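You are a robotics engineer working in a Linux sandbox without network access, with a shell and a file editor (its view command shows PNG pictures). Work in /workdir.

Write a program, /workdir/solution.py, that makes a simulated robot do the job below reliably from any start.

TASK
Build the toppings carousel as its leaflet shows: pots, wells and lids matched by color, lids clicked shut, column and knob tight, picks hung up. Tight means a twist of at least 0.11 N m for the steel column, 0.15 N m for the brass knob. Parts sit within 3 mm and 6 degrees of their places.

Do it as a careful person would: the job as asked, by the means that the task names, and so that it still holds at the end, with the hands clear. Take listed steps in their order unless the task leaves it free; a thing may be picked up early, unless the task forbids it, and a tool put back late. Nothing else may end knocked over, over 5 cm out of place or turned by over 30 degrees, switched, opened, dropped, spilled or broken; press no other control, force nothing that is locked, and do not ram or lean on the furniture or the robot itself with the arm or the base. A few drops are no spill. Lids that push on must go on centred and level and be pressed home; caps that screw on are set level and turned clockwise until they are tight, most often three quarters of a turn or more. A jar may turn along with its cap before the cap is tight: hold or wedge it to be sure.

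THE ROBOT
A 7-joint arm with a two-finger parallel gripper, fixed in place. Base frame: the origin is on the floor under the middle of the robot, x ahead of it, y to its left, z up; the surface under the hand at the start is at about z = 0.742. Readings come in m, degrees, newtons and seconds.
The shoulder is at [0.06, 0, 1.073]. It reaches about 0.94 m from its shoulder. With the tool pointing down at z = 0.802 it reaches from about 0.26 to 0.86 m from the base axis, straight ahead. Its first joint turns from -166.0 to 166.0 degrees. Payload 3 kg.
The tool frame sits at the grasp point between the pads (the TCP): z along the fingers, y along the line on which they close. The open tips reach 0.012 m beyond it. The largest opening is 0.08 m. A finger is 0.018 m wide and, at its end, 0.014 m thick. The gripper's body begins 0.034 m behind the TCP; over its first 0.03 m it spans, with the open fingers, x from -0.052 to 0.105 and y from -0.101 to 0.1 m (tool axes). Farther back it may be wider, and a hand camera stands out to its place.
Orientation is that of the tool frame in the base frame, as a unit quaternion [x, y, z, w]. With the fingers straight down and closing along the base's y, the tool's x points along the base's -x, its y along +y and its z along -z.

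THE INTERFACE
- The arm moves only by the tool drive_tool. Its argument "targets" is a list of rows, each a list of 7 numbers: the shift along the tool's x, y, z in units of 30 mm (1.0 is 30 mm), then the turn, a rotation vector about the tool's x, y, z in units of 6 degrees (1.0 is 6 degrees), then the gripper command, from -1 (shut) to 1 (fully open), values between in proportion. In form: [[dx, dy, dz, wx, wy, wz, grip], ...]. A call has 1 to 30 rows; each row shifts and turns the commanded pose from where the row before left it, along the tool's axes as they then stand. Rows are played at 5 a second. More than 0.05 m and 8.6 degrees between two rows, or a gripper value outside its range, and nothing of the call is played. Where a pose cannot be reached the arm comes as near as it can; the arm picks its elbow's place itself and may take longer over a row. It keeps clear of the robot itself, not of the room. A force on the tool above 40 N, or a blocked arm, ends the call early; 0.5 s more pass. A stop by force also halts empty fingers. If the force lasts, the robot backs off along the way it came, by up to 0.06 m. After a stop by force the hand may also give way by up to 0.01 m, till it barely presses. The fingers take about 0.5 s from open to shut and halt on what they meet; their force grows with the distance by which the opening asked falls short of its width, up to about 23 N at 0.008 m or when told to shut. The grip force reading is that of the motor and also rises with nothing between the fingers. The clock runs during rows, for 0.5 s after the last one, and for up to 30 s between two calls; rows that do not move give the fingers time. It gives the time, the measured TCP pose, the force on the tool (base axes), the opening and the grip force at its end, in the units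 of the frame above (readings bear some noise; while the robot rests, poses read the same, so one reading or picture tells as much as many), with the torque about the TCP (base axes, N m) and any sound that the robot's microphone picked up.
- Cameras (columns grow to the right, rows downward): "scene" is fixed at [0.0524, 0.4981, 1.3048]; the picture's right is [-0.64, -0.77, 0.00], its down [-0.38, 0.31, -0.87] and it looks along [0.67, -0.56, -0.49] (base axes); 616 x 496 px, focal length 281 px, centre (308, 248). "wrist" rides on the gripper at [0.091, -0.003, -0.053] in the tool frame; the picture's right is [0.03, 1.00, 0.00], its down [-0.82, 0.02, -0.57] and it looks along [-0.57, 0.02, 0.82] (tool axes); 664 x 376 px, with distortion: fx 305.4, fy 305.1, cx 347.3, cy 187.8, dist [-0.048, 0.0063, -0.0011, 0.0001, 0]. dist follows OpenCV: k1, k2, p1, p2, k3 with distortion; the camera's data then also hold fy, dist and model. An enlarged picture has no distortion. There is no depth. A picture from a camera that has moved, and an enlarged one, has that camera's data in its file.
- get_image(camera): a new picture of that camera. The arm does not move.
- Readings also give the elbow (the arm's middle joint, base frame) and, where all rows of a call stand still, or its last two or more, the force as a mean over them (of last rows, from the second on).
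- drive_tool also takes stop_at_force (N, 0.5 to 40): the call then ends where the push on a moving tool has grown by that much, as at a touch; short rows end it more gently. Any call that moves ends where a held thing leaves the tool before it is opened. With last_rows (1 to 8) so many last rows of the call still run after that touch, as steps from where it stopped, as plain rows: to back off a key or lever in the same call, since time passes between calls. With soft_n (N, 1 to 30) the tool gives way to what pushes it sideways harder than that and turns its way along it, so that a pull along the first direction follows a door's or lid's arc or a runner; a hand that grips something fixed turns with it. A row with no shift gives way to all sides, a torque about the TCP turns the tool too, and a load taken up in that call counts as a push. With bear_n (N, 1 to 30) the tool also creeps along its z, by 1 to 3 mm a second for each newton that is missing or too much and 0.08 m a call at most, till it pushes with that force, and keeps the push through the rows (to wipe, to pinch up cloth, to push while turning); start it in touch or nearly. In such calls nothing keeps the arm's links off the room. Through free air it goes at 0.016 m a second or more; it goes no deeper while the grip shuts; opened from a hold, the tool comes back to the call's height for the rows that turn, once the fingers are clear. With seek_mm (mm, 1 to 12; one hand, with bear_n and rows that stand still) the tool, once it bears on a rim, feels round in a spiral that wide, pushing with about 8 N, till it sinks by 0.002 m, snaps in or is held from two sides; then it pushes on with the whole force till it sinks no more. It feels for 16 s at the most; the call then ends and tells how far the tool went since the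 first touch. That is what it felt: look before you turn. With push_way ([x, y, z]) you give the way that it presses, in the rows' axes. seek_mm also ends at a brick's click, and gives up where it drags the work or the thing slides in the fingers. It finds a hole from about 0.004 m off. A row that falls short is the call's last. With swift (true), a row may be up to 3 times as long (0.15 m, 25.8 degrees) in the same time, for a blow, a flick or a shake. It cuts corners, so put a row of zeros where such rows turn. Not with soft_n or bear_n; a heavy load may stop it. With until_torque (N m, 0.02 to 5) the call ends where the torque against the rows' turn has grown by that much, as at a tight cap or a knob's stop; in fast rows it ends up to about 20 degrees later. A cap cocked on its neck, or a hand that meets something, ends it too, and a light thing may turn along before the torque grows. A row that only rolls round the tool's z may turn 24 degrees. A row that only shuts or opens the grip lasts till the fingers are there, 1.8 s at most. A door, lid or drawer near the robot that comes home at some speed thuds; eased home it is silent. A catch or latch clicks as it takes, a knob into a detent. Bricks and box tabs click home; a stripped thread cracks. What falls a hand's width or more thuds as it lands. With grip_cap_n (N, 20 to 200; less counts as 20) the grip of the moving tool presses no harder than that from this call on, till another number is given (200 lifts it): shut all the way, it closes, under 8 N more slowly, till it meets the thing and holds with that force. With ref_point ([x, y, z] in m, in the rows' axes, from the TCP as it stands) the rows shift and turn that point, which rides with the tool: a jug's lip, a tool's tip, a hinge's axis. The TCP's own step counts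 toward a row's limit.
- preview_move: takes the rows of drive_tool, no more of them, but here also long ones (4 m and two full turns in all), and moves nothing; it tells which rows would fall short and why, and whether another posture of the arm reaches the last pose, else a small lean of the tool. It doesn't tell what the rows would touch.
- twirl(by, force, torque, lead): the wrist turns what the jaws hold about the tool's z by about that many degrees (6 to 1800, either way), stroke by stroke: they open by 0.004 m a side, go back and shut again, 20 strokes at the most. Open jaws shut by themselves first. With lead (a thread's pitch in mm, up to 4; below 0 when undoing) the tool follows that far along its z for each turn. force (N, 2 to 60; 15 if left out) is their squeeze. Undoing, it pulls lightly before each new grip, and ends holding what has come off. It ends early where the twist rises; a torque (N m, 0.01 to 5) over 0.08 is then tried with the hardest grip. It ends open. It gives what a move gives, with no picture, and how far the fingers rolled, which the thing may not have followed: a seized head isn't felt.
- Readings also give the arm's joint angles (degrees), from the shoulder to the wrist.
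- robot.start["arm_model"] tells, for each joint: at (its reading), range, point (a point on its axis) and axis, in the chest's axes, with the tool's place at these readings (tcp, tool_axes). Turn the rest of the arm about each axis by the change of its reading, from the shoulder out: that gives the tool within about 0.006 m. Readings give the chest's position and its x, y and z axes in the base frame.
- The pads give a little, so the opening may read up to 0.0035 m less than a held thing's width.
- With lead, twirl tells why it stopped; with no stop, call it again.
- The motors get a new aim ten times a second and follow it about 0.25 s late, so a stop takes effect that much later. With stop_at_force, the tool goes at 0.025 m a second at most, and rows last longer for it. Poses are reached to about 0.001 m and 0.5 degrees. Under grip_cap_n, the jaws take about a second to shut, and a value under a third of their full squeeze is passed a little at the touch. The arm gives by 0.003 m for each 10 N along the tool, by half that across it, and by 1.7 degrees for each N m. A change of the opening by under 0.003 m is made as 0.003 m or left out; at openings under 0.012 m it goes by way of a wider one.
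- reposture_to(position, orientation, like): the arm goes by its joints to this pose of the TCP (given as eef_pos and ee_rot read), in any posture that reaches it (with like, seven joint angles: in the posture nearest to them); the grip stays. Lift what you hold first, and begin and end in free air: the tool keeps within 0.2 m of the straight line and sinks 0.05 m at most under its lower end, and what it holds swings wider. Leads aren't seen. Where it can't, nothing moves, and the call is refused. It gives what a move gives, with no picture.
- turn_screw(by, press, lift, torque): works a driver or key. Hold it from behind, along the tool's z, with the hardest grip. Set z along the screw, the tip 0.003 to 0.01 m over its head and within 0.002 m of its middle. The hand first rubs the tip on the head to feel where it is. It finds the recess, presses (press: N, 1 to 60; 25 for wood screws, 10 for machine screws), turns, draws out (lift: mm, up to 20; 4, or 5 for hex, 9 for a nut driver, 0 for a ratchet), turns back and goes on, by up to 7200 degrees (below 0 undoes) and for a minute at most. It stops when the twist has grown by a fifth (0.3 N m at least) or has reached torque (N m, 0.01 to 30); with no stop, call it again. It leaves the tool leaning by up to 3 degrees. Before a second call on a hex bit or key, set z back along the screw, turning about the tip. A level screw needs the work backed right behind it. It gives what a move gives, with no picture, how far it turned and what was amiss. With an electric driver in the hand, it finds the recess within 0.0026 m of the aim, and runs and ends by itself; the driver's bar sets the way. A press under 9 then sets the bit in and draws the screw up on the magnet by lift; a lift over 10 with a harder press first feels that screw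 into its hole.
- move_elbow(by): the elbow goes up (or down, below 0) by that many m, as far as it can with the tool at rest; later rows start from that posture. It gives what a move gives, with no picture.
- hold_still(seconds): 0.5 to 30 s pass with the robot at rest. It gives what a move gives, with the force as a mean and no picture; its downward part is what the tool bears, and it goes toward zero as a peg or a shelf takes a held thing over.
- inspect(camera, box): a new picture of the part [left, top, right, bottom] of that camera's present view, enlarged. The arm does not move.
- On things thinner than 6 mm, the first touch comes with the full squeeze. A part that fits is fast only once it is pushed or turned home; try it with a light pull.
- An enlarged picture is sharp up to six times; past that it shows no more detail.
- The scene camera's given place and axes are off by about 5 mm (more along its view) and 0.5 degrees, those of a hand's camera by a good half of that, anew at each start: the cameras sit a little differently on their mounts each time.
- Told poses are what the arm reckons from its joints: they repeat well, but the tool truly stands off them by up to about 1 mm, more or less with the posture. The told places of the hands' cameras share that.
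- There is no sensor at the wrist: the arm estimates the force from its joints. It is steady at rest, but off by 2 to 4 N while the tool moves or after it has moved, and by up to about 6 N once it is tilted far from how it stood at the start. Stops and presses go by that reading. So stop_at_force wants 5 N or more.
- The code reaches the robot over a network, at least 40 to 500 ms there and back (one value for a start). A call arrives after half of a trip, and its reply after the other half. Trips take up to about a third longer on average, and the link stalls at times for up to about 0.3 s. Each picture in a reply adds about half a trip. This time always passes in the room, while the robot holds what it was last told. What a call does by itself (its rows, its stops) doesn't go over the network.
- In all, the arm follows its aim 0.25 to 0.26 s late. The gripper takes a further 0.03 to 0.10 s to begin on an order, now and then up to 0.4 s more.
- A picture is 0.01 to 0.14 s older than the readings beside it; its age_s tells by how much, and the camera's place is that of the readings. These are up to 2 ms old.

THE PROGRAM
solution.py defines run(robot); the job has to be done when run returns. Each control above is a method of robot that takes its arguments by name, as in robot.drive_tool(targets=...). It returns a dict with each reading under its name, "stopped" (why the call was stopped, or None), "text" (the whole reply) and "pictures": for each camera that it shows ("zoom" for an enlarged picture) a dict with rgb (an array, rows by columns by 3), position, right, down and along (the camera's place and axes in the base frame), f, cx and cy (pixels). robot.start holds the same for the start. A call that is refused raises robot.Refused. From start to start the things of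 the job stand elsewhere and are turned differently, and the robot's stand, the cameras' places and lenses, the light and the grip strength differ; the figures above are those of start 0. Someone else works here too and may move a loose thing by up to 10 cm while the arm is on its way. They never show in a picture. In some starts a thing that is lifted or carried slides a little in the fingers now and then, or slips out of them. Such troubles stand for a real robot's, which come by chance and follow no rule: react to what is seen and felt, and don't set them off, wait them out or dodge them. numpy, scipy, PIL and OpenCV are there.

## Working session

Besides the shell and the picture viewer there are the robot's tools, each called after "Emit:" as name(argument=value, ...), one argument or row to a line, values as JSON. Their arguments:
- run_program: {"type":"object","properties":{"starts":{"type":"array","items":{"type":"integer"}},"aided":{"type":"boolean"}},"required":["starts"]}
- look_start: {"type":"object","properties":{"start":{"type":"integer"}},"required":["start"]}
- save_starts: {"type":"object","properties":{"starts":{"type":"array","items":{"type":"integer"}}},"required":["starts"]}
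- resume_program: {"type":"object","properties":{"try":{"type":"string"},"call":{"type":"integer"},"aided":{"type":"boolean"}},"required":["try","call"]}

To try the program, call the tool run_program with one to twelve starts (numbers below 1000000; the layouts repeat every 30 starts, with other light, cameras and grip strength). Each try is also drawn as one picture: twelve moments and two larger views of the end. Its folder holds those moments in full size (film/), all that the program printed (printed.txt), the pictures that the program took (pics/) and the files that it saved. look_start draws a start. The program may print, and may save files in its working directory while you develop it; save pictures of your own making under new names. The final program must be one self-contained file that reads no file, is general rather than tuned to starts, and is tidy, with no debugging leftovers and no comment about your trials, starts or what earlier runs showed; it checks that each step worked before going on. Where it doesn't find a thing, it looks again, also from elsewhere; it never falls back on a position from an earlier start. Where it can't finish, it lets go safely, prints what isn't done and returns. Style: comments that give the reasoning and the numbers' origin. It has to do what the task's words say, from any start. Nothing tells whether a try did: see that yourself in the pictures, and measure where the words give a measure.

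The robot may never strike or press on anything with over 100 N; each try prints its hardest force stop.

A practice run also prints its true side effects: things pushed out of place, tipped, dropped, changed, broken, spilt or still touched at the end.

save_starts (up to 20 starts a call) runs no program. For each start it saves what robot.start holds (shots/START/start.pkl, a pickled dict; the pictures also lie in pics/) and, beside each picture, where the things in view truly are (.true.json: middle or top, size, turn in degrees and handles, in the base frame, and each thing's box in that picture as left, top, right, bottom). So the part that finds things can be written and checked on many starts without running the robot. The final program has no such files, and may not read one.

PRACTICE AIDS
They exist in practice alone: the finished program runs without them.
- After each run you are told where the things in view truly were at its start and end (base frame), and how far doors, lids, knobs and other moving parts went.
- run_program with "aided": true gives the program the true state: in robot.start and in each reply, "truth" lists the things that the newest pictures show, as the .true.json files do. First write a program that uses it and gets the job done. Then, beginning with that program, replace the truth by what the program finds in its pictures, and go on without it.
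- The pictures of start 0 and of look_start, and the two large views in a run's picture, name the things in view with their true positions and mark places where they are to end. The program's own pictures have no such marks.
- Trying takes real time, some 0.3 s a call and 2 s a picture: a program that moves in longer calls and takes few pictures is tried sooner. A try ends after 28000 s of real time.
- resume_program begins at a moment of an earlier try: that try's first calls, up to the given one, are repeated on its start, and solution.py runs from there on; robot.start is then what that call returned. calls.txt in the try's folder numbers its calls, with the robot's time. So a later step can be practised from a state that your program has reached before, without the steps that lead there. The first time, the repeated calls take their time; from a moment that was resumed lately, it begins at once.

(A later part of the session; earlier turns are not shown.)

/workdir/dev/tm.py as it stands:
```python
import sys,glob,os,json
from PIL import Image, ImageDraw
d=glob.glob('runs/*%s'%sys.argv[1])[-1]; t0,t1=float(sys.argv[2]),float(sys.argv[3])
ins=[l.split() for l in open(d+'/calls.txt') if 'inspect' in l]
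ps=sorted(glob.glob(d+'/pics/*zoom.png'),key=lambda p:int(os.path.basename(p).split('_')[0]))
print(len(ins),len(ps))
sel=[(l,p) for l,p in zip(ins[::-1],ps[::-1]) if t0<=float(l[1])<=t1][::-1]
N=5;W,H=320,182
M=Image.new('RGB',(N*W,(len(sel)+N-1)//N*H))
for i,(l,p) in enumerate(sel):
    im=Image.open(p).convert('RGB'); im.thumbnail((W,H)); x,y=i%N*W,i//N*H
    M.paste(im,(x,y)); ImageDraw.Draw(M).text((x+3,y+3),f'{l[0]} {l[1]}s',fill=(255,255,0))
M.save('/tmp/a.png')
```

View /tmp/a.png

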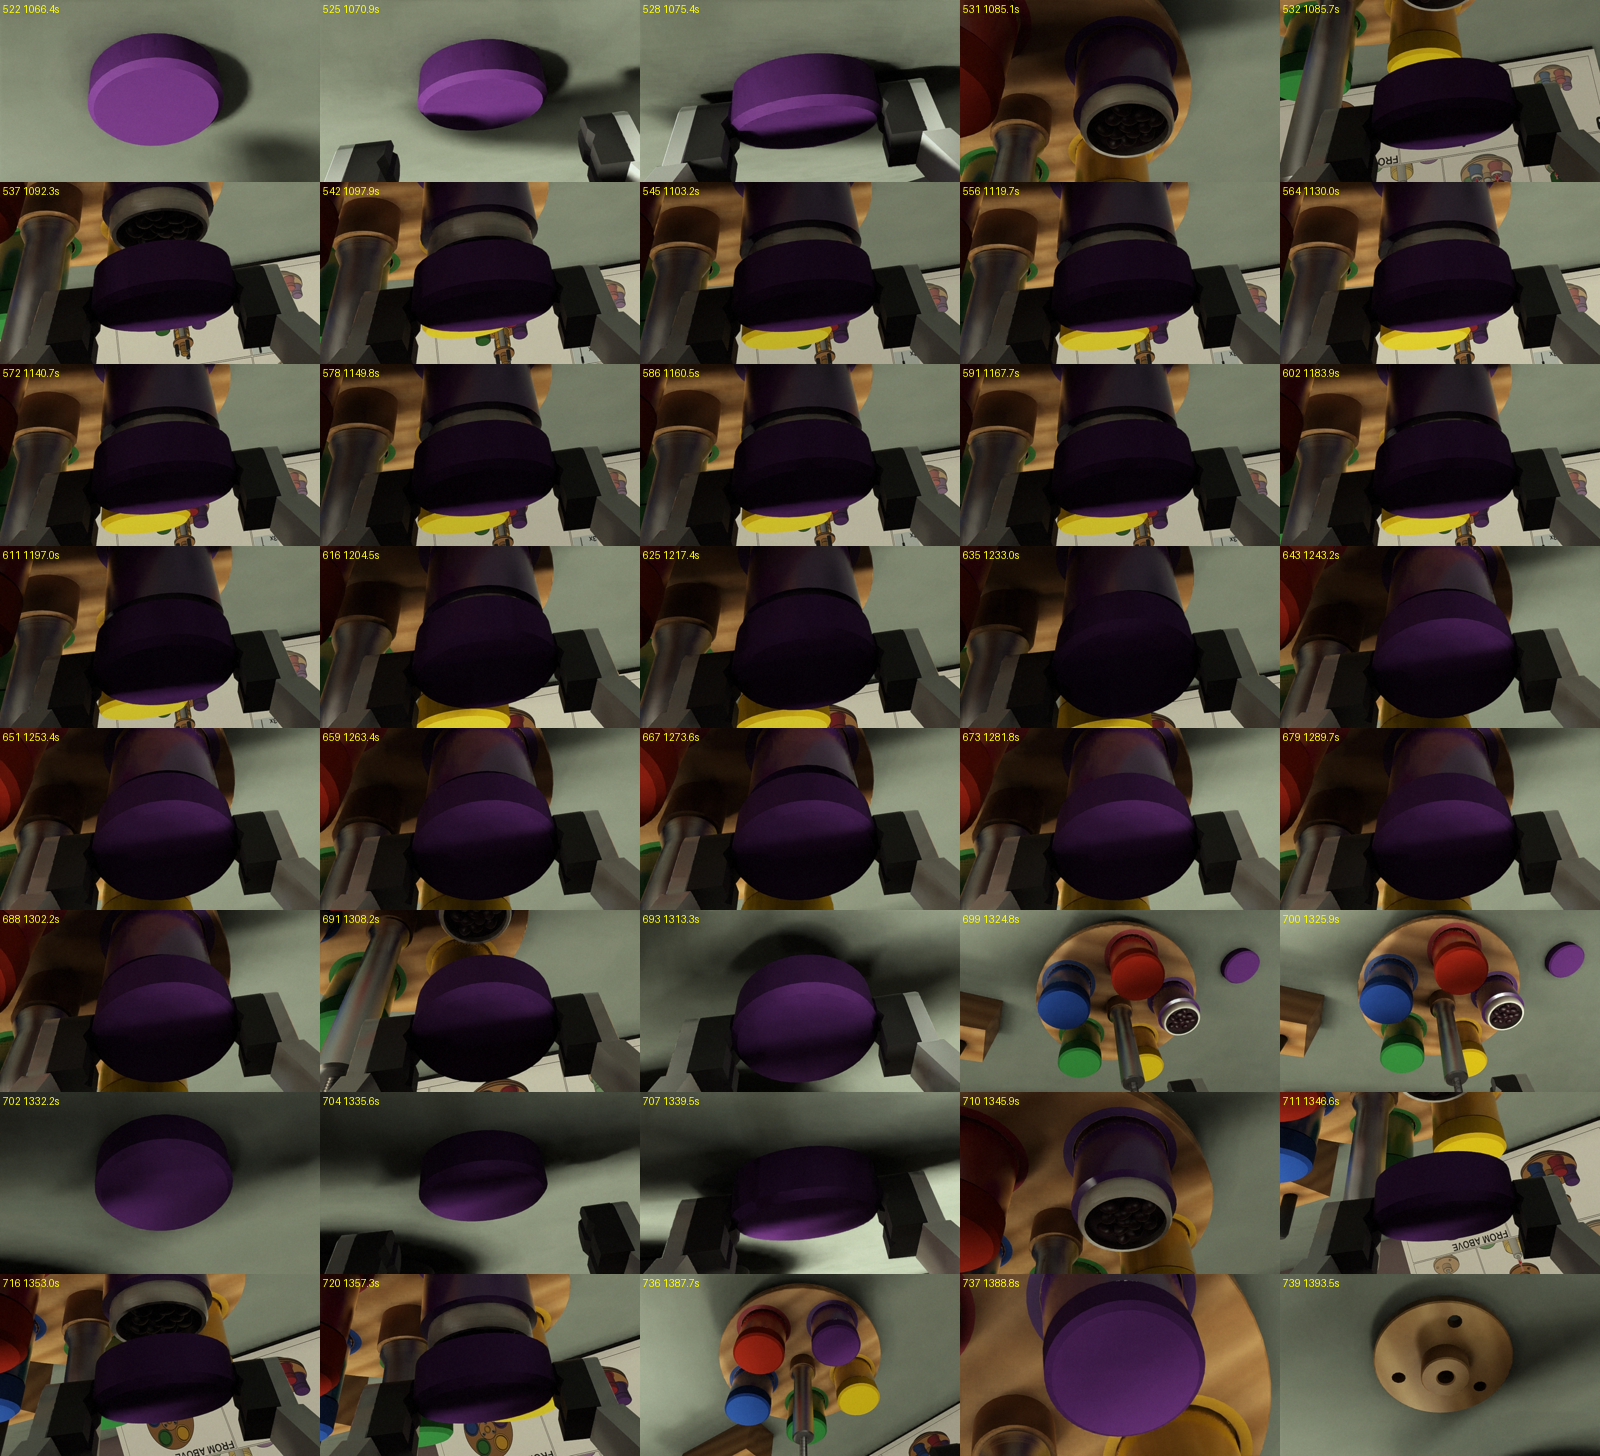

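Emit:
run_program(
  starts=[30020,31521,33022,34523,36024,37525,39026,40527,42028,43529,45017,46500],
)

```text
start 30020: the program ran to its end; ended at 1226 s after 715 calls; force stops 0; side effects: none; picture: runs/048_start30020/film.png
truly, at the start (base frame, m): carousel base middle [0.533, 0.16, 0.779], turned -9.0 degrees; brass ring middle [0.575, -0.098, 0.752], turned -68.0 degrees; bamboo turntable middle [0.754, 0.295, 0.761], turned -56.0 degrees; pick hanger middle [0.525, -0.023, 0.754], turned -39.0 degrees; red topping pot middle [0.582, 0.41, 0.77], turned 104.0 degrees; blue topping pot middle [0.581, 0.273, 0.77], turned 75.0 degrees; green topping pot middle [0.39, 0.454, 0.77], turned 95.0 degrees; yellow topping pot middle [0.475, 0.252, 0.77], turned 42.0 degrees; purple topping pot middle [0.509, 0.363, 0.77], turned 77.0 degrees; fruit pick middle [0.776, -0.055, 0.791], turned 133.0 degrees; fruit pick middle [0.764, -0.095, 0.791], turned -114.0 degrees; fruit pick middle [0.751, -0.135, 0.791], turned -73.0 degrees; steel column middle [0.75, 0.091, 0.798], turned 120.0 degrees; brass knob middle [0.63, 0.054, 0.757], turned 87.0 degrees; red pot lid middle [0.618, -0.047, 0.752], turned 105.0 degrees; blue pot lid middle [0.587, -0.245, 0.752], turned 43.0 degrees
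truly, at the end (base frame, m): bamboo turntable middle [0.533, 0.158, 0.787], turned -59.0 degrees; pick hanger middle [0.532, 0.16, 0.888], turned -23.0 degrees; red topping pot middle [0.485, 0.131, 0.801], turned 56.0 degrees; blue topping pot middle [0.545, 0.106, 0.801], turned 133.0 degrees; green topping pot middle [0.588, 0.154, 0.801], turned 151.0 degrees; yellow topping pot middle [0.555, 0.21, 0.801], turned 65.0 degrees; purple topping pot middle [0.491, 0.195, 0.801], turned -141.0 degrees; fruit pick middle [0.52, 0.176, 0.88], turned 109.0 degrees; fruit pick middle [0.554, 0.162, 0.88], turned 57.0 degrees; fruit pick middle [0.525, 0.141, 0.88], turned -103.0 degrees; steel column middle [0.533, 0.16, 0.854], turned 29.0 degrees; brass knob middle [0.533, 0.16, 0.907], turned -168.0 degrees; red pot lid middle [0.485, 0.131, 0.823], turned 147.0 degrees; blue pot lid middle [0.545, 0.106, 0.823], turned 127.0 degrees; green pot lid middle [0.588, 0.154, 0.823], turned 138.0 degrees; yellow pot lid middle [0.555, 0.21, 0.823], turned -21.0 degrees
The carousel is built.

start 31521: the program ran to its end; ended at 1429 s after 769 calls; force stops 0; side effects: none; picture: runs/048_start31521/film.png
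truly, at the start (base frame, m): carousel base middle [0.604, 0.231, 0.782], turned -148.0 degrees; brass ring middle [0.651, 0.061, 0.752], turned 30.0 degrees; bamboo turntable middle [0.808, 0.487, 0.762], turned 174.0 degrees; pick hanger middle [0.637, -0.152, 0.754], turned 97.0 degrees; red topping pot middle [0.659, 0.509, 0.771], turned 2.0 degrees; blue topping pot middle [0.674, 0.421, 0.771], turned 82.0 degrees; green topping pot middle [0.477, 0.548, 0.771], turned -72.0 degrees; yellow topping pot middle [0.516, 0.621, 0.771], turned 102.0 degrees; purple topping pot middle [0.434, 0.421, 0.771], turned 111.0 degrees; fruit pick middle [0.726, -0.02, 0.795], turned 37.0 degrees; fruit pick middle [0.74, -0.064, 0.795], turned 9.0 degrees; fruit pick middle [0.754, -0.109, 0.795], turned 113.0 degrees; steel column middle [0.782, 0.255, 0.803], turned 113.0 degrees; brass knob middle [0.7, 0.247, 0.758], turned 1.0 degrees; red pot lid middle [0.465, 0.131, 0.752], turned 16.0 degrees; blue pot lid middle [0.549, 0.109, 0.752], turned 82.0 degrees
truly, at the end (base frame, m): bamboo turntable middle [0.618, 0.29, 0.791], turned 154.0 degrees; pick hanger middle [0.618, 0.29, 0.904], turned 126.0 degrees; red topping pot middle [0.646, 0.345, 0.806], turned 143.0 degrees; blue topping pot middle [0.573, 0.333, 0.806], turned -124.0 degrees; green topping pot middle [0.563, 0.261, 0.806], turned -69.0 degrees; yellow topping pot middle [0.629, 0.229, 0.806], turned 145.0 degrees; purple topping pot middle [0.68, 0.282, 0.806], turned -163.0 degrees; fruit pick middle [0.636, 0.303, 0.894], turned 89.0 degrees; fruit pick middle [0.597, 0.299, 0.894], turned 4.0 degrees; fruit pick middle [0.62, 0.267, 0.894], turned -82.0 degrees; steel column middle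 [0.619, 0.29, 0.865], turned -159.0 degrees; brass knob middle [0.619, 0.29, 0.924], turned -174.0 degrees; red pot lid middle [0.646, 0.345, 0.831], turned 61.0 degrees; blue pot lid middle [0.573, 0.333, 0.831], turned -38.0 degrees; green pot lid middle [0.563, 0.261, 0.831], turned -64.0 degrees; yellow pot lid middle [0.629, 0.229, 0.831], turned 144.0 degrees
Mishap: the base is not where it was.
The carousel is built.

start 33022: the program ran to its end; ended at 1548 s after 743 calls; force stops 0; side effects: none; picture: runs/048_start33022/film.png
truly, at the start (base frame, m): carousel base middle [0.376, -0.328, 0.775], turned 46.0 degrees; brass ring middle [0.255, -0.626, 0.746], turned -77.0 degrees; bamboo turntable middle [0.66, -0.404, 0.756], turned -64.0 degrees; pick hanger middle [0.351, -0.562, 0.748], turned -117.0 degrees; red topping pot middle [0.516, -0.098, 0.765], turned -60.0 degrees; blue topping pot middle [0.476, -0.214, 0.765], turned 44.0 degrees; green topping pot middle [0.598, -0.26, 0.765], turned -38.0 degrees; yellow topping pot middle [0.497, -0.292, 0.765], turned -48.0 degrees; purple topping pot middle [0.404, -0.16, 0.765], turned 47.0 degrees; fruit pick middle [0.404, -0.66, 0.788], turned -69.0 degrees; fruit pick middle [0.363, -0.676, 0.788], turned -63.0 degrees; fruit pick middle [0.322, -0.691, 0.788], turned -158.0 degrees; steel column middle [0.552, -0.581, 0.794], turned 43.0 degrees; brass knob middle [0.442, -0.48, 0.752], turned 163.0 degrees; red pot lid middle [0.46, -0.567, 0.746], turned -21.0 degrees; blue pot lid middle [0.24, -0.264, 0.746], turned 83.0 degrees
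truly, at the end (base frame, m): bamboo turntable middle [0.376, -0.329, 0.783], turned -85.0 degrees; pick hanger middle [0.376, -0.329, 0.89], turned -79.0 degrees; red topping pot middle [0.318, -0.332, 0.798], turned -101.0 degrees; blue topping pot middle [0.363, -0.384, 0.798], turned 114.0 degrees; green topping pot middle [0.426, -0.358, 0.798], turned -30.0 degrees; yellow topping pot middle [0.421, -0.289, 0.798], turned 64.0 degrees; purple topping pot middle [0.353, -0.275, 0.798], turned 25.0 degrees; fruit pick middle [0.39, -0.345, 0.881], turned -82.0 degrees; fruit pick middle [0.355, -0.333, 0.881], turned 89.0 degrees; fruit pick middle [0.384, -0.309, 0.881], turned -164.0 degrees; steel column middle [0.376, -0.328, 0.854], turned -86.0 degrees; brass knob middle [0.376, -0.328, 0.91], turned -63.0 degrees; red pot lid middle [0.318, -0.332, 0.821], turned 4.0 degrees; blue pot lid middle [0.363, -0.384, 0.821], turned 162.0 degrees; green pot lid middle [0.426, -0.358, 0.821], turned 99.0 degrees; yellow pot lid middle [0.421, -0.289, 0.821], turned 124.0 degrees
The carousel is built.

start 34523: the program ran to its end; ended at 1281 s after 722 calls; force stops 0; side effects: none; picture: runs/048_start34523/film.png
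truly, at the start (base frame, m): carousel base middle [0.6, 0.191, 0.775], turned -99.0 degrees; brass ring middle [0.752, 0.06, 0.745], turned 27.0 degrees; bamboo turntable middle [0.79, 0.47, 0.755], turned -53.0 degrees; pick hanger middle [0.455, 0.12, 0.747], turned -161.0 degrees; red topping pot middle [0.651, 0.466, 0.764], turned 6.0 degrees; blue topping pot middle [0.616, 0.309, 0.764], turned -90.0 degrees; green topping pot middle [0.518, 0.366, 0.764], turned 167.0 degrees; yellow topping pot middle [0.385, 0.521, 0.764], turned 7.0 degrees; purple topping pot middle [0.489, 0.479, 0.764], turned 32.0 degrees; fruit pick middle [0.773, -0.018, 0.788], turned 114.0 degrees; fruit pick middle [0.765, -0.062, 0.788], turned -63.0 degrees; fruit pick middle [0.757, -0.107, 0.788], turned 57.0 degrees; steel column middle [0.748, 0.157, 0.795], turned 124.0 degrees; brass knob middle [0.772, 0.224, 0.751], turned -51.0 degrees; red pot lid middle [0.585, -0.139, 0.746], turned -113.0 degrees; blue pot lid middle [0.842, 0.149, 0.746], turned 45.0 degrees
truly, at the end (base frame, m): bamboo turntable middle [0.6, 0.19, 0.783], turned -96.0 degrees; pick hanger middle [0.601, 0.191, 0.894], turned -132.0 degrees; red topping pot middle [0.54, 0.197, 0.799], turned 5.0 degrees; blue topping pot middle [0.576, 0.136, 0.799], turned -174.0 degrees; green topping pot middle [0.645, 0.15, 0.799], turned -129.0 degrees; yellow topping pot middle [0.652, 0.221, 0.799], turned 27.0 degrees; purple topping pot middle [0.587, 0.249, 0.799], turned 140.0 degrees; fruit pick middle [0.596, 0.169, 0.884], turned -91.0 degrees; fruit pick middle [0.583, 0.207, 0.884], turned -122.0 degrees; fruit pick middle [0.622, 0.198, 0.884], turned 119.0 degrees; steel column middle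 [0.6, 0.191, 0.856], turned 162.0 degrees; brass knob middle [0.6, 0.191, 0.914], turned -92.0 degrees; red pot lid middle [0.54, 0.197, 0.822], turned -72.0 degrees; blue pot lid middle [0.576, 0.136, 0.822], turned 33.0 degrees; green pot lid middle [0.645, 0.15, 0.822], turned -37.0 degrees; yellow pot lid middle [0.652, 0.221, 0.822], turned 17.0 degrees
The carousel is built.

start 36024: the program ran to its end; ended at 1492 s after 752 calls; force stops 0; side effects: none; picture: runs/048_start36024/film.png
truly, at the start (base frame, m): carousel base middle [0.593, 0.196, 0.774], turned -39.0 degrees; brass ring middle [0.363, 0.028, 0.743], turned 125.0 degrees; bamboo turntable middle [0.747, 0.429, 0.754], turned -161.0 degrees; pick hanger middle [0.443, 0.104, 0.745], turned -100.0 degrees; red topping pot middle [0.438, 0.226, 0.763], turned 42.0 degrees; blue topping pot middle [0.501, 0.456, 0.763], turned 113.0 degrees; green topping pot middle [0.581, 0.3, 0.763], turned -154.0 degrees; yellow topping pot middle [0.351, 0.271, 0.763], turned -100.0 degrees; purple topping pot middle [0.484, 0.364, 0.763], turned -162.0 degrees; fruit pick middle [0.79, -0.086, 0.788], turned -16.0 degrees; fruit pick middle [0.778, -0.132, 0.788], turned 154.0 degrees; fruit pick middle [0.766, -0.178, 0.788], turned 67.0 degrees; steel column middle [0.765, 0.047, 0.796], turned 117.0 degrees; brass knob middle [0.739, 0.2, 0.75], turned -38.0 degrees; red pot lid middle [0.527, -0.046, 0.744], turned -166.0 degrees; blue pot lid middle [0.444, -0.112, 0.744], turned -171.0 degrees
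truly, at the end (base frame, m): bamboo turntable middle [0.592, 0.196, 0.784], turned -179.0 degrees; pick hanger middle [0.593, 0.196, 0.901], turned -133.0 degrees; red topping pot middle [0.59, 0.26, 0.8], turned -16.0 degrees; blue topping pot middle [0.532, 0.215, 0.8], turned 117.0 degrees; green topping pot middle [0.556, 0.145, 0.8], turned 30.0 degrees; yellow topping pot middle [0.63, 0.145, 0.8], turned -28.0 degrees; purple topping pot middle [0.653, 0.218, 0.8], turned -124.0 degrees; fruit pick middle [0.616, 0.203, 0.89], turned -27.0 degrees; fruit pick middle [0.577, 0.212, 0.89], turned -80.0 degrees; fruit pick middle [0.588, 0.173, 0.89], turned 42.0 degrees; steel column middle [0.593, 0.196, 0.861], turned -172.0 degrees; brass knob middle [0.593, 0.196, 0.922], turned -11.0 degrees; red pot lid middle [0.59, 0.26, 0.825], turned -111.0 degrees; blue pot lid middle [0.532, 0.215, 0.825], turned -152.0 degrees; green pot lid middle [0.556, 0.145, 0.825], turned 130.0 degrees; yellow pot lid middle [0.63, 0.145, 0.825], turned -67.0 degrees
The carousel is built.

start 37525: the program ran to its end; ended at 1652 s after 875 calls; force stops 0; side effects: none; picture: runs/048_start37525/film.png
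truly, at the start (base frame, m): carousel base middle [0.65, 0.213, 0.778], turned 179.0 degrees; brass ring middle [0.755, -0.073, 0.747], turned 131.0 degrees; bamboo turntable middle [0.752, 0.548, 0.757], turned -79.0 degrees; pick hanger middle [0.577, 0.017, 0.749], turned -105.0 degrees; red topping pot middle [0.501, 0.446, 0.767], turned -101.0 degrees; blue topping pot middle [0.399, 0.335, 0.767], turned 100.0 degrees; green topping pot middle [0.548, 0.619, 0.767], turned 103.0 degrees; yellow topping pot middle [0.361, 0.444, 0.767], turned 179.0 degrees; purple topping pot middle [0.591, 0.433, 0.767], turned 94.0 degrees; fruit pick middle [0.78, 0.107, 0.791], turned -18.0 degrees; fruit pick middle [0.759, 0.065, 0.791], turned -7.0 degrees; fruit pick middle [0.739, 0.022, 0.791], turned -132.0 degrees; steel column middle [0.776, 0.233, 0.799], turned 79.0 degrees; brass knob middle [0.819, 0.258, 0.753], turned 146.0 degrees; red pot lid middle [0.552, 0.268, 0.748], turned 68.0 degrees; blue pot lid middle [0.901, -0.009, 0.748], turned -78.0 degrees
truly, at the end (base frame, m): bamboo turntable middle [0.65, 0.212, 0.787], turned -126.0 degrees; pick hanger middle [0.651, 0.213, 0.901], turned -101.0 degrees; red topping pot middle [0.601, 0.25, 0.802], turned -177.0 degrees; blue topping pot middle [0.6, 0.177, 0.802], turned 82.0 degrees; green topping pot middle [0.669, 0.152, 0.802], turned 150.0 degrees; yellow topping pot middle [0.712, 0.211, 0.802], turned -97.0 degrees; purple topping pot middle [0.67, 0.273, 0.802], turned 146.0 degrees; fruit pick middle [0.627, 0.217, 0.891], turned -64.0 degrees; fruit pick middle [0.665, 0.23, 0.891], turned 23.0 degrees; fruit pick middle [0.659, 0.193, 0.891], turned -172.0 degrees; steel column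 middle [0.65, 0.213, 0.862], turned 65.0 degrees; brass knob middle [0.65, 0.213, 0.922], turned -87.0 degrees; red pot lid middle [0.601, 0.25, 0.827], turned 74.0 degrees; blue pot lid middle [0.6, 0.177, 0.827], turned -78.0 degrees; green pot lid middle [0.669, 0.152, 0.827], turned 108.0 degrees; yellow pot lid middle [0.712, 0.211, 0.827], turned -163.0 degrees
Mishap: the green lid is not where it was.
Mishap: the blue pot is not where it was.
Mishap: the fingers missed the blue pot.
The carousel is built.

start 39026: the program ran to its end; ended at 1535 s after 775 calls; force stops 1, the hardest at 40 N; side effects: none; picture: runs/048_start39026/film.png
truly, at the start (base frame, m): carousel base middle [0.716, 0.108, 0.772], turned 169.0 degrees; brass ring middle [0.497, 0.027, 0.742], turned -126.0 degrees; bamboo turntable middle [0.789, 0.331, 0.752], turned -51.0 degrees; pick hanger middle [0.513, 0.132, 0.744], turned 23.0 degrees; red topping pot middle [0.618, 0.292, 0.762], turned -73.0 degrees; blue topping pot middle [0.517, 0.224, 0.762], turned 56.0 degrees; green topping pot middle [0.568, 0.326, 0.762], turned 168.0 degrees; yellow topping pot middle [0.428, 0.192, 0.762], turned 169.0 degrees; purple topping pot middle [0.618, 0.439, 0.762], turned 64.0 degrees; fruit pick middle [0.809, -0.146, 0.786], turned 91.0 degrees; fruit pick middle [0.79, -0.188, 0.786], turned -174.0 degrees; fruit pick middle [0.772, -0.231, 0.786], turned -165.0 degrees; steel column middle [0.811, 0.11, 0.793], turned 78.0 degrees; brass knob middle [0.857, 0.158, 0.748], turned 13.0 degrees; red pot lid middle [0.445, -0.142, 0.743], turned 156.0 degrees; blue pot lid middle [0.699, -0.019, 0.743], turned -26.0 degrees
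truly, at the end (base frame, m): bamboo turntable middle [0.717, 0.107, 0.781], turned -84.0 degrees; pick hanger middle [0.717, 0.109, 0.894], turned 42.0 degrees; red topping pot middle [0.656, 0.102, 0.797], turned -167.0 degrees; blue topping pot middle [0.704, 0.048, 0.797], turned 86.0 degrees; green topping pot middle [0.769, 0.077, 0.797], turned -99.0 degrees; yellow topping pot middle [0.762, 0.15, 0.797], turned -121.0 degrees; purple topping pot middle [0.691, 0.164, 0.797], turned 163.0 degrees; fruit pick middle [0.733, 0.092, 0.884], turned -172.0 degrees; fruit pick middle [0.724, 0.129, 0.884], turned 151.0 degrees; fruit pick middle [0.694, 0.104, 0.884], turned 164.0 degrees; steel column middle [0.717, 0.108, 0.855], turned -141.0 degrees; brass knob middle [0.717, 0.108, 0.914], turned 45.0 degrees; red pot lid middle [0.656, 0.102, 0.821], turned 71.0 degrees; blue pot lid middle [0.704, 0.048, 0.821], turned 77.0 degrees; green pot lid middle [0.769, 0.077, 0.821], turned 99.0 degrees; yellow pot lid middle [0.762, 0.15, 0.821], turned 48.0 degrees
Mishap: the red lid is not where it was.
The carousel is built.

start 40527: the program ran to its end; ended at 1438 s after 785 calls; force stops 1, the hardest at 40 N; side effects: none; picture: runs/048_start40527/film.png
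truly, at the start (base frame, m): carousel base middle [0.662, 0.289, 0.774], turned 5.0 degrees; brass ring middle [0.535, 0.342, 0.746], turned 137.0 degrees; bamboo turntable middle [0.785, 0.475, 0.756], turned -105.0 degrees; pick hanger middle [0.645, 0.163, 0.748], turned 103.0 degrees; red topping pot middle [0.508, 0.526, 0.764], turned 25.0 degrees; blue topping pot middle [0.495, 0.405, 0.764], turned 158.0 degrees; green topping pot middle [0.563, 0.675, 0.764], turned 65.0 degrees; yellow topping pot middle [0.619, 0.564, 0.764], turned 176.0 degrees; purple topping pot middle [0.614, 0.42, 0.764], turned 48.0 degrees; fruit pick middle [0.758, 0.014, 0.786], turned -24.0 degrees; fruit pick middle [0.754, -0.028, 0.786], turned -69.0 degrees; fruit pick middle [0.751, -0.07, 0.786], turned -43.0 degrees; steel column middle [0.869, 0.281, 0.793], turned 54.0 degrees; brass knob middle [0.828, 0.267, 0.752], turned 138.0 degrees; red pot lid middle [0.485, -0.031, 0.747], turned -94.0 degrees; blue pot lid middle [0.619, 0.003, 0.747], turned 33.0 degrees
truly, at the end (base frame, m): carousel base middle [0.664, 0.292, 0.774], turned 2.0 degrees; bamboo turntable middle [0.664, 0.29, 0.782], turned -86.0 degrees; pick hanger middle [0.664, 0.292, 0.885], turned 103.0 degrees; red topping pot middle [0.609, 0.287, 0.796], turned 24.0 degrees; blue topping pot middle [0.651, 0.237, 0.796], turned -135.0 degrees; green topping pot middle [0.711, 0.261, 0.796], turned -155.0 degrees; yellow topping pot middle [0.708, 0.328, 0.796], turned -92.0 degrees; purple topping pot middle [0.643, 0.343, 0.796], turned 17.0 degrees; fruit pick middle [0.686, 0.296, 0.876], turned 142.0 degrees; fruit pick middle [0.652, 0.306, 0.876], turned -81.0 degrees; fruit pick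 middle [0.659, 0.272, 0.876], turned -74.0 degrees; steel column middle [0.664, 0.292, 0.85], turned 10.0 degrees; brass knob middle [0.664, 0.292, 0.904], turned -122.0 degrees; red pot lid middle [0.609, 0.287, 0.818], turned -65.0 degrees; blue pot lid middle [0.651, 0.237, 0.818], turned 104.0 degrees; green pot lid middle [0.711, 0.261, 0.818], turned 37.0 degrees
The carousel is built.

start 42028: the program ran to its end; ended at 1519 s after 862 calls; force stops 0; side effects: none; picture: runs/048_start42028/film.png
truly, at the start (base frame, m): carousel base middle [0.611, 0.283, 0.769], turned -91.0 degrees; brass ring middle [0.443, 0.3, 0.738], turned 15.0 degrees; bamboo turntable middle [0.744, 0.554, 0.749], turned -97.0 degrees; pick hanger middle [0.44, 0.177, 0.74], turned -91.0 degrees; red topping pot middle [0.394, 0.553, 0.758], turned 149.0 degrees; blue topping pot middle [0.566, 0.385, 0.758], turned 110.0 degrees; green topping pot middle [0.471, 0.547, 0.758], turned 129.0 degrees; yellow topping pot middle [0.453, 0.401, 0.758], turned -28.0 degrees; purple topping pot middle [0.554, 0.465, 0.758], turned -54.0 degrees; steel column middle [0.723, 0.243, 0.79], turned 106.0 degrees; brass knob middle [0.698, 0.337, 0.744], turned -179.0 degrees; red pot lid middle [0.369, 0.046, 0.738], turned -13.0 degrees; blue pot lid middle [0.669, 0.017, 0.738], turned 20.0 degrees; green pot lid middle [0.742, -0.037, 0.738], turned 45.0 degrees; yellow pot lid middle [0.547, 0.077, 0.738], turned -137.0 degrees; purple pot lid middle [0.619, 0.18, 0.738], turned 144.0 degrees
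truly, at the end (base frame, m): bamboo turntable middle [0.609, 0.283, 0.778], turned -165.0 degrees; pick hanger middle [0.611, 0.283, 0.895], turned -117.0 degrees; red topping pot middle [0.594, 0.344, 0.794], turned 74.0 degrees; blue topping pot middle [0.546, 0.287, 0.794], turned 130.0 degrees; green topping pot middle [0.587, 0.225, 0.794], turned 169.0 degrees; yellow topping pot middle [0.659, 0.243, 0.794], turned 55.0 degrees; purple topping pot middle [0.662, 0.317, 0.794], turned 6.0 degrees; fruit pick middle [0.63, 0.296, 0.885], turned 115.0 degrees; fruit pick middle [0.59, 0.294, 0.885], turned -142.0 degrees; fruit pick middle [0.613, 0.26, 0.885], turned 32.0 degrees; steel column middle [0.61, 0.283, 0.855], turned 109.0 degrees; brass knob middle [0.61, 0.283, 0.916], turned 171.0 degrees; red pot lid middle [0.594, 0.344, 0.819], turned 55.0 degrees; blue pot lid middle [0.546, 0.287, 0.819], turned -3.0 degrees; green pot lid middle [0.587, 0.225, 0.819], turned 57.0 degrees; yellow pot lid middle [0.659, 0.243, 0.819], turned -62.0 degrees
Mishap: it slipped out of the fingers.
Mishap: it slipped out of the fingers.
The carousel is built.

start 43529: the program ran to its end; ended at 514 s after 214 calls; force stops 0; side effects: none; picture: runs/048_start43529/film.png
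truly, at the start (base frame, m): carousel base middle [0.517, 0.331, 0.776], turned 88.0 degrees; brass ring middle [0.459, -0.013, 0.746], turned 51.0 degrees; bamboo turntable middle [0.69, 0.607, 0.756], turned -81.0 degrees; pick hanger middle [0.68, 0.192, 0.748], turned -97.0 degrees; red topping pot middle [0.384, 0.38, 0.765], turned -150.0 degrees; blue topping pot middle [0.442, 0.494, 0.765], turned -155.0 degrees; green topping pot middle [0.537, 0.548, 0.765], turned -180.0 degrees; yellow topping pot middle [0.564, 0.489, 0.765], turned -131.0 degrees; purple topping pot middle [0.516, 0.628, 0.765], turned 85.0 degrees; fruit pick middle [0.725, 0.062, 0.789], turned 131.0 degrees; fruit pick middle [0.748, 0.022, 0.789], turned -134.0 degrees; fruit pick middle [0.772, -0.018, 0.789], turned -142.0 degrees; steel column middle [0.757, 0.288, 0.797], turned 130.0 degrees; brass knob middle [0.708, 0.335, 0.752], turned -24.0 degrees; red pot lid middle [0.47, 0.064, 0.746], turned 108.0 degrees; blue pot lid middle [0.439, 0.25, 0.746], turned 28.0 degrees
truly, at the end (base frame, m): carousel base middle [0.517, 0.331, 0.776], turned 88.0 degrees; brass ring middle [0.517, 0.331, 0.762], turned 71.0 degrees; bamboo turntable middle [0.69, 0.607, 0.756], turned -81.0 degrees; pick hanger middle [0.68, 0.192, 0.748], turned -97.0 degrees; red topping pot middle [0.384, 0.38, 0.765], turned -150.0 degrees; blue topping pot middle [0.442, 0.494, 0.765], turned -155.0 degrees; green topping pot middle [0.537, 0.548, 0.765], turned -180.0 degrees; yellow topping pot middle [0.564, 0.489, 0.765], turned -131.0 degrees; purple topping pot middle [0.516, 0.628, 0.765], turned 85.0 degrees; fruit pick middle [0.725, 0.062, 0.789], turned 131.0 degrees; fruit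 pick middle [0.748, 0.022, 0.789], turned -134.0 degrees; fruit pick middle [0.772, -0.018, 0.789], turned -142.0 degrees; steel column middle [0.757, 0.288, 0.797], turned 130.0 degrees; brass knob middle [0.708, 0.335, 0.752], turned -24.0 degrees; red pot lid middle [0.47, 0.064, 0.746], turned 108.0 degrees; blue pot lid middle [0.45, 0.188, 0.746], turned -53.0 degrees
Mishap: the turntable is not where it was.
Mishap: the turntable is not where it was.
Mishap: the turntable is not where it was.
Mishap: the turntable is not where it was.
Mishap: the turntable is not where it was.
Mishap: the turntable is not where it was.
Mishap: the turntable is not where it was.
Stopped: the turntable failed 7 times.
Not done: turntable, column, red pot, blue pot, green pot, yellow pot, purple pot, red lid, blue lid, green lid, yellow lid, purple lid, hanger, knob, first pick, second pick, third pick.

start 45017: the program ran to its end; ended at 1503 s after 760 calls; force stops 0; side effects: none; picture: runs/048_start45017/film.png
truly, at the start (base frame, m): carousel base middle [0.538, 0.273, 0.772], turned -103.0 degrees; brass ring middle [0.624, 0.097, 0.742], turned -124.0 degrees; bamboo turntable middle [0.768, 0.498, 0.752], turned -92.0 degrees; pick hanger middle [0.576, -0.149, 0.744], turned 38.0 degrees; red topping pot middle [0.632, 0.399, 0.762], turned 88.0 degrees; blue topping pot middle [0.607, 0.617, 0.762], turned 68.0 degrees; green topping pot middle [0.491, 0.405, 0.762], turned 99.0 degrees; yellow topping pot middle [0.525, 0.494, 0.762], turned -12.0 degrees; purple topping pot middle [0.625, 0.535, 0.762], turned 98.0 degrees; fruit pick middle [0.821, -0.041, 0.786], turned -157.0 degrees; fruit pick middle [0.805, -0.084, 0.786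], turned 140.0 degrees; steel column middle [0.766, 0.287, 0.793], turned 141.0 degrees; brass knob middle [0.659, 0.273, 0.748], turned 72.0 degrees; red pot lid middle [0.689, 0.191, 0.742], turned 58.0 degrees; blue pot lid middle [0.333, 0.097, 0.742], turned -70.0 degrees; green pot lid middle [0.549, -0.003, 0.742], turned 76.0 degrees
truly, at the end (base frame, m): bamboo turntable middle [0.537, 0.272, 0.781], turned -156.0 degrees; pick hanger middle [0.538, 0.272, 0.895], turned 84.0 degrees; red topping pot middle [0.512, 0.328, 0.797], turned -38.0 degrees; blue topping pot middle [0.477, 0.266, 0.797], turned 43.0 degrees; green topping pot middle [0.525, 0.213, 0.797], turned -156.0 degrees; yellow topping pot middle [0.592, 0.241, 0.797], turned 60.0 degrees; purple topping pot middle [0.584, 0.315, 0.797], turned 179.0 degrees; fruit pick middle [0.523, 0.252, 0.885], turned -109.0 degrees; fruit pick middle [0.529, 0.292, 0.885], turned -170.0 degrees; fruit pick middle [0.56, 0.269, 0.885], turned 118.0 degrees; steel column middle [0.538, 0.272, 0.856], turned 10.0 degrees; brass knob middle [0.538, 0.272, 0.916], turned -43.0 degrees; red pot lid middle [0.512, 0.328, 0.821], turned 106.0 degrees; blue pot lid middle [0.477, 0.266, 0.821], turned -148.0 degrees; green pot lid middle [0.525, 0.213, 0.821], turned 112.0 degrees; yellow pot lid middle [0.592, 0.241, 0.821], turned -41.0 degrees
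Mishap: the turntable is not where it was.
The carousel is built.

start 46500: the program ran to its end; ended at 1979 s after 1119 calls; force stops 0; side effects: none; picture: runs/048_start46500/film.png
truly, at the start (base frame, m): carousel base middle [0.535, 0.091, 0.775], turned -80.0 degrees; brass ring middle [0.693, -0.206, 0.747], turned 169.0 degrees; bamboo turntable middle [0.786, 0.208, 0.757], turned -78.0 degrees; pick hanger middle [0.503, -0.038, 0.749], turned 35.0 degrees; red topping pot middle [0.409, 0.214, 0.765], turned -74.0 degrees; blue topping pot middle [0.638, 0.37, 0.765], turned 112.0 degrees; green topping pot middle [0.561, 0.254, 0.765], turned -139.0 degrees; yellow topping pot middle [0.393, 0.277, 0.765], turned -166.0 degrees; purple topping pot middle [0.651, 0.219, 0.765], turned 62.0 degrees; fruit pick middle [0.811, -0.105, 0.788], turned 75.0 degrees; fruit pick middle [0.805, -0.147, 0.788], turned -136.0 degrees; fruit pick middle [0.799, -0.189, 0.788], turned 127.0 degrees; steel column middle [0.782, 0.054, 0.794], turned 98.0 degrees; brass knob middle [0.685, 0.126, 0.753], turned 54.0 degrees; red pot lid middle [0.668, -0.088, 0.748], turned 44.0 degrees; blue pot lid middle [0.589, -0.173, 0.748], turned 33.0 degrees
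truly, at the end (base frame, m): bamboo turntable middle [0.536, 0.089, 0.783], turned -88.0 degrees; pick hanger middle [0.536, 0.09, 0.887], turned 45.0 degrees; red topping pot middle [0.48, 0.088, 0.797], turned -78.0 degrees; blue topping pot middle [0.521, 0.036, 0.797], turned 149.0 degrees; green topping pot middle [0.583, 0.058, 0.797], turned 66.0 degrees; yellow topping pot middle [0.581, 0.125, 0.797], turned -148.0 degrees; purple topping pot middle [0.516, 0.143, 0.797], turned 176.0 degrees; fruit pick middle [0.542, 0.11, 0.878], turned 119.0 degrees; fruit pick middle [0.552, 0.075, 0.878], turned -48.0 degrees; fruit pick middle [0.517, 0.084, 0.878], turned -89.0 degrees; steel column middle [0.536, 0.09, 0.852], turned -112.0 degrees; brass knob middle [0.536, 0.09, 0.906], turned 107.0 degrees; red pot lid middle [0.48, 0.088, 0.82], turned 92.0 degrees; blue pot lid middle [0.521, 0.036, 0.82], turned 77.0 degrees; green pot lid middle [0.583, 0.058, 0.82], turned -179.0 degrees; yellow pot lid middle [0.581, 0.125, 0.82], turned -46.0 degrees
Mishap: it slipped out of the fingers.
Mishap: the green pot is not where it was.
Mishap: it slipped out of the fingers.
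Mishap: the knob is not where it was.
Mishap: no way to the knob.
Mishap: the knob moved.
Mishap: the knob does not go in.
Mishap: the knob is not where it was.
Not done: the second pick is not seen in its place.
```

```bash
cd /workdir && python3 dev/tm.py 048_start43529 140 330; sed -n 1178,1280p solution.py
```

```text
75 75
                return
        raise Trouble("the base is not to be seen")

    def poses(self, name, fallen=False):
        """Lists of the poses in which a part may rest on the table."""
        body = Body(kind_of(name), UP * self.table, np.eye(3), self.scale)
        groups = [spins(body, 4 * MM)]
        if body.kind == "pick":
            groups = [[replace(body, kind="handle").shifted(UP * 5.5 * MM * self.scale)]]
        for tilt in FALLEN.get(body.kind, ()) if fallen else ():
            down = body.swung(turned([0, tilt, 0]), body.middle).resting(self.table)
            yaws = range(0, 360, 4 if body.bulk > 0.04 else 8)  # its ends come 4 to 5 mm apart
            groups.append([down.swung(turned(UP * yaw), down.middle) for yaw in yaws]
                          if down.lies else spins(down, 4 * MM))
        return groups

    def survey(self, views, names, near, reach, fallen):
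        """Looks for these parts in whole pictures."""
        survey = Survey(views, self.table)
        found = survey.identify({name: self.poses(name, fallen) for name in names}, near, reach,
                                self.others(*names))
        for name in names:
            self.last_at[name] = self.parts.pop(name).middle if name in self.parts else near
        self.parts.update(found)
        return survey

    def take_stock(self, out):
        """Finds all parts, looking first from that far out, and maps what else is on the table."""
        self.parts = {}
        views = self.sweep((-50, -17, 17, 50), rings=[(out, 0.32, -10)])
        self.calibrate(views)
        base = self.parts["base"].foot
        for ways, fallen in (((-42, -14, 14, 42), False), ((-60, -28, 0, 28, 60), True)):
            views += self.sweep(bearing(base) + np.array(ways))
            missing = [name for name in PAINTS if name not in self.parts]
            survey = self.survey(views, missing, base, 0.9 if fallen else 0.62, fallen)
            if len(self.parts) == len(PAINTS):
                self.top, self.heights = survey.top, survey.heights(self.others())
                return self.chart()
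        raise Trouble("not found: " + ", ".join(name for name in PAINTS if name not in self.parts))

    def chart(self):
        """Turns the heights of all that is no part into points for `room`."""
        for body in self.others():
            if body.kind == "handle":  # the picks hide their block from the survey
                block, away = body.up(54)[2] - self.table, distances(body.foot)
                self.heights[(away < 0.022) | (away < 0.05) & (self.heights > block)] = block
        self.clutter = np.vstack([
            PLAN[tall] + np.outer(self.table + self.heights[tall] - drop, UP)
            for drop in np.arange(0, 0.2, 0.03)
            for tall in [(self.heights > drop + 0.012) & (OUT < 1.02)
                         & (np.indices(OUT.shape).sum(0) % 2 == 0)]])

    def lose(self, name):
        """Notes that a part has to be looked for."""
        self.last_at[name] = self.parts.pop(name).middle

    def seek(self, name):
        """Looks for a missing part: round about, on top of the others, all over the table."""
        def shown(part):
            if part not in self.parts:
                return [0.0]
            return [view.support(self.parts[part], self.others(part)) for view in views]

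        near, views = self.last_at[name], []
        self.arm.jaws(WIDEST)
        for yaw, lean in ((0, -15), (-70, 0), (70, 0), (160, 0)):
            self.face(at_height(near, self.table), 0.36, yaw, lean)
            views.append(self.arm.view())
        # A falling part may have shoved its neighbours, and picks move with their block.
        shoved = {other: body for other, body in self.parts.items() if other not in self.built
                  and apart(body.middle, near) < 0.15 and max(shown(other)) < 0.45}
        survey = self.survey(views, [name, *shoved], near, 0.22, True)
        self.parts = {**shoved, **self.parts}
        # Where barely half of the edges match, it may be chance: then it may lie on other parts.
        sure = np.mean(shown(name))
        if sure < 0.55:
            model = Body(kind_of(name), near, np.eye(3), self.scale)
            score, body = survey.perched(model, PAINTS[name], near, self.others(name))
            if score > max(0.5, sure + 0.1):
                self.parts[name] = body
        if name not in self.parts:
            views += self.sweep(bearing(near) + np.array([-45, -15, 15, 45]))
            self.survey(views, [name], near, 0.9, True)
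        self.chart()
        if name not in self.parts:
            raise Trouble(f"the {name} is not to be seen")

    def sight(self, name, body, reach=0.012, least=0.4):
        """Measures a part that should be within `reach` of `body`. None unless the picture
        shows that share of its edges."""
        arm, others = self.arm, self.others(name)
        if self.load:
            others.append(self.load.from_frame(arm.tcp, arm.axes))
        view = self.last_view = arm.view(body.middle, body.bulk + reach - 0.005)
        body = located(view, body, others, reach)
        return body if view.support(body, others) > least else None


# ---------------------------------------------------------------- handling a part

PULL = 0.04  # how far a part is drawn at a time
```

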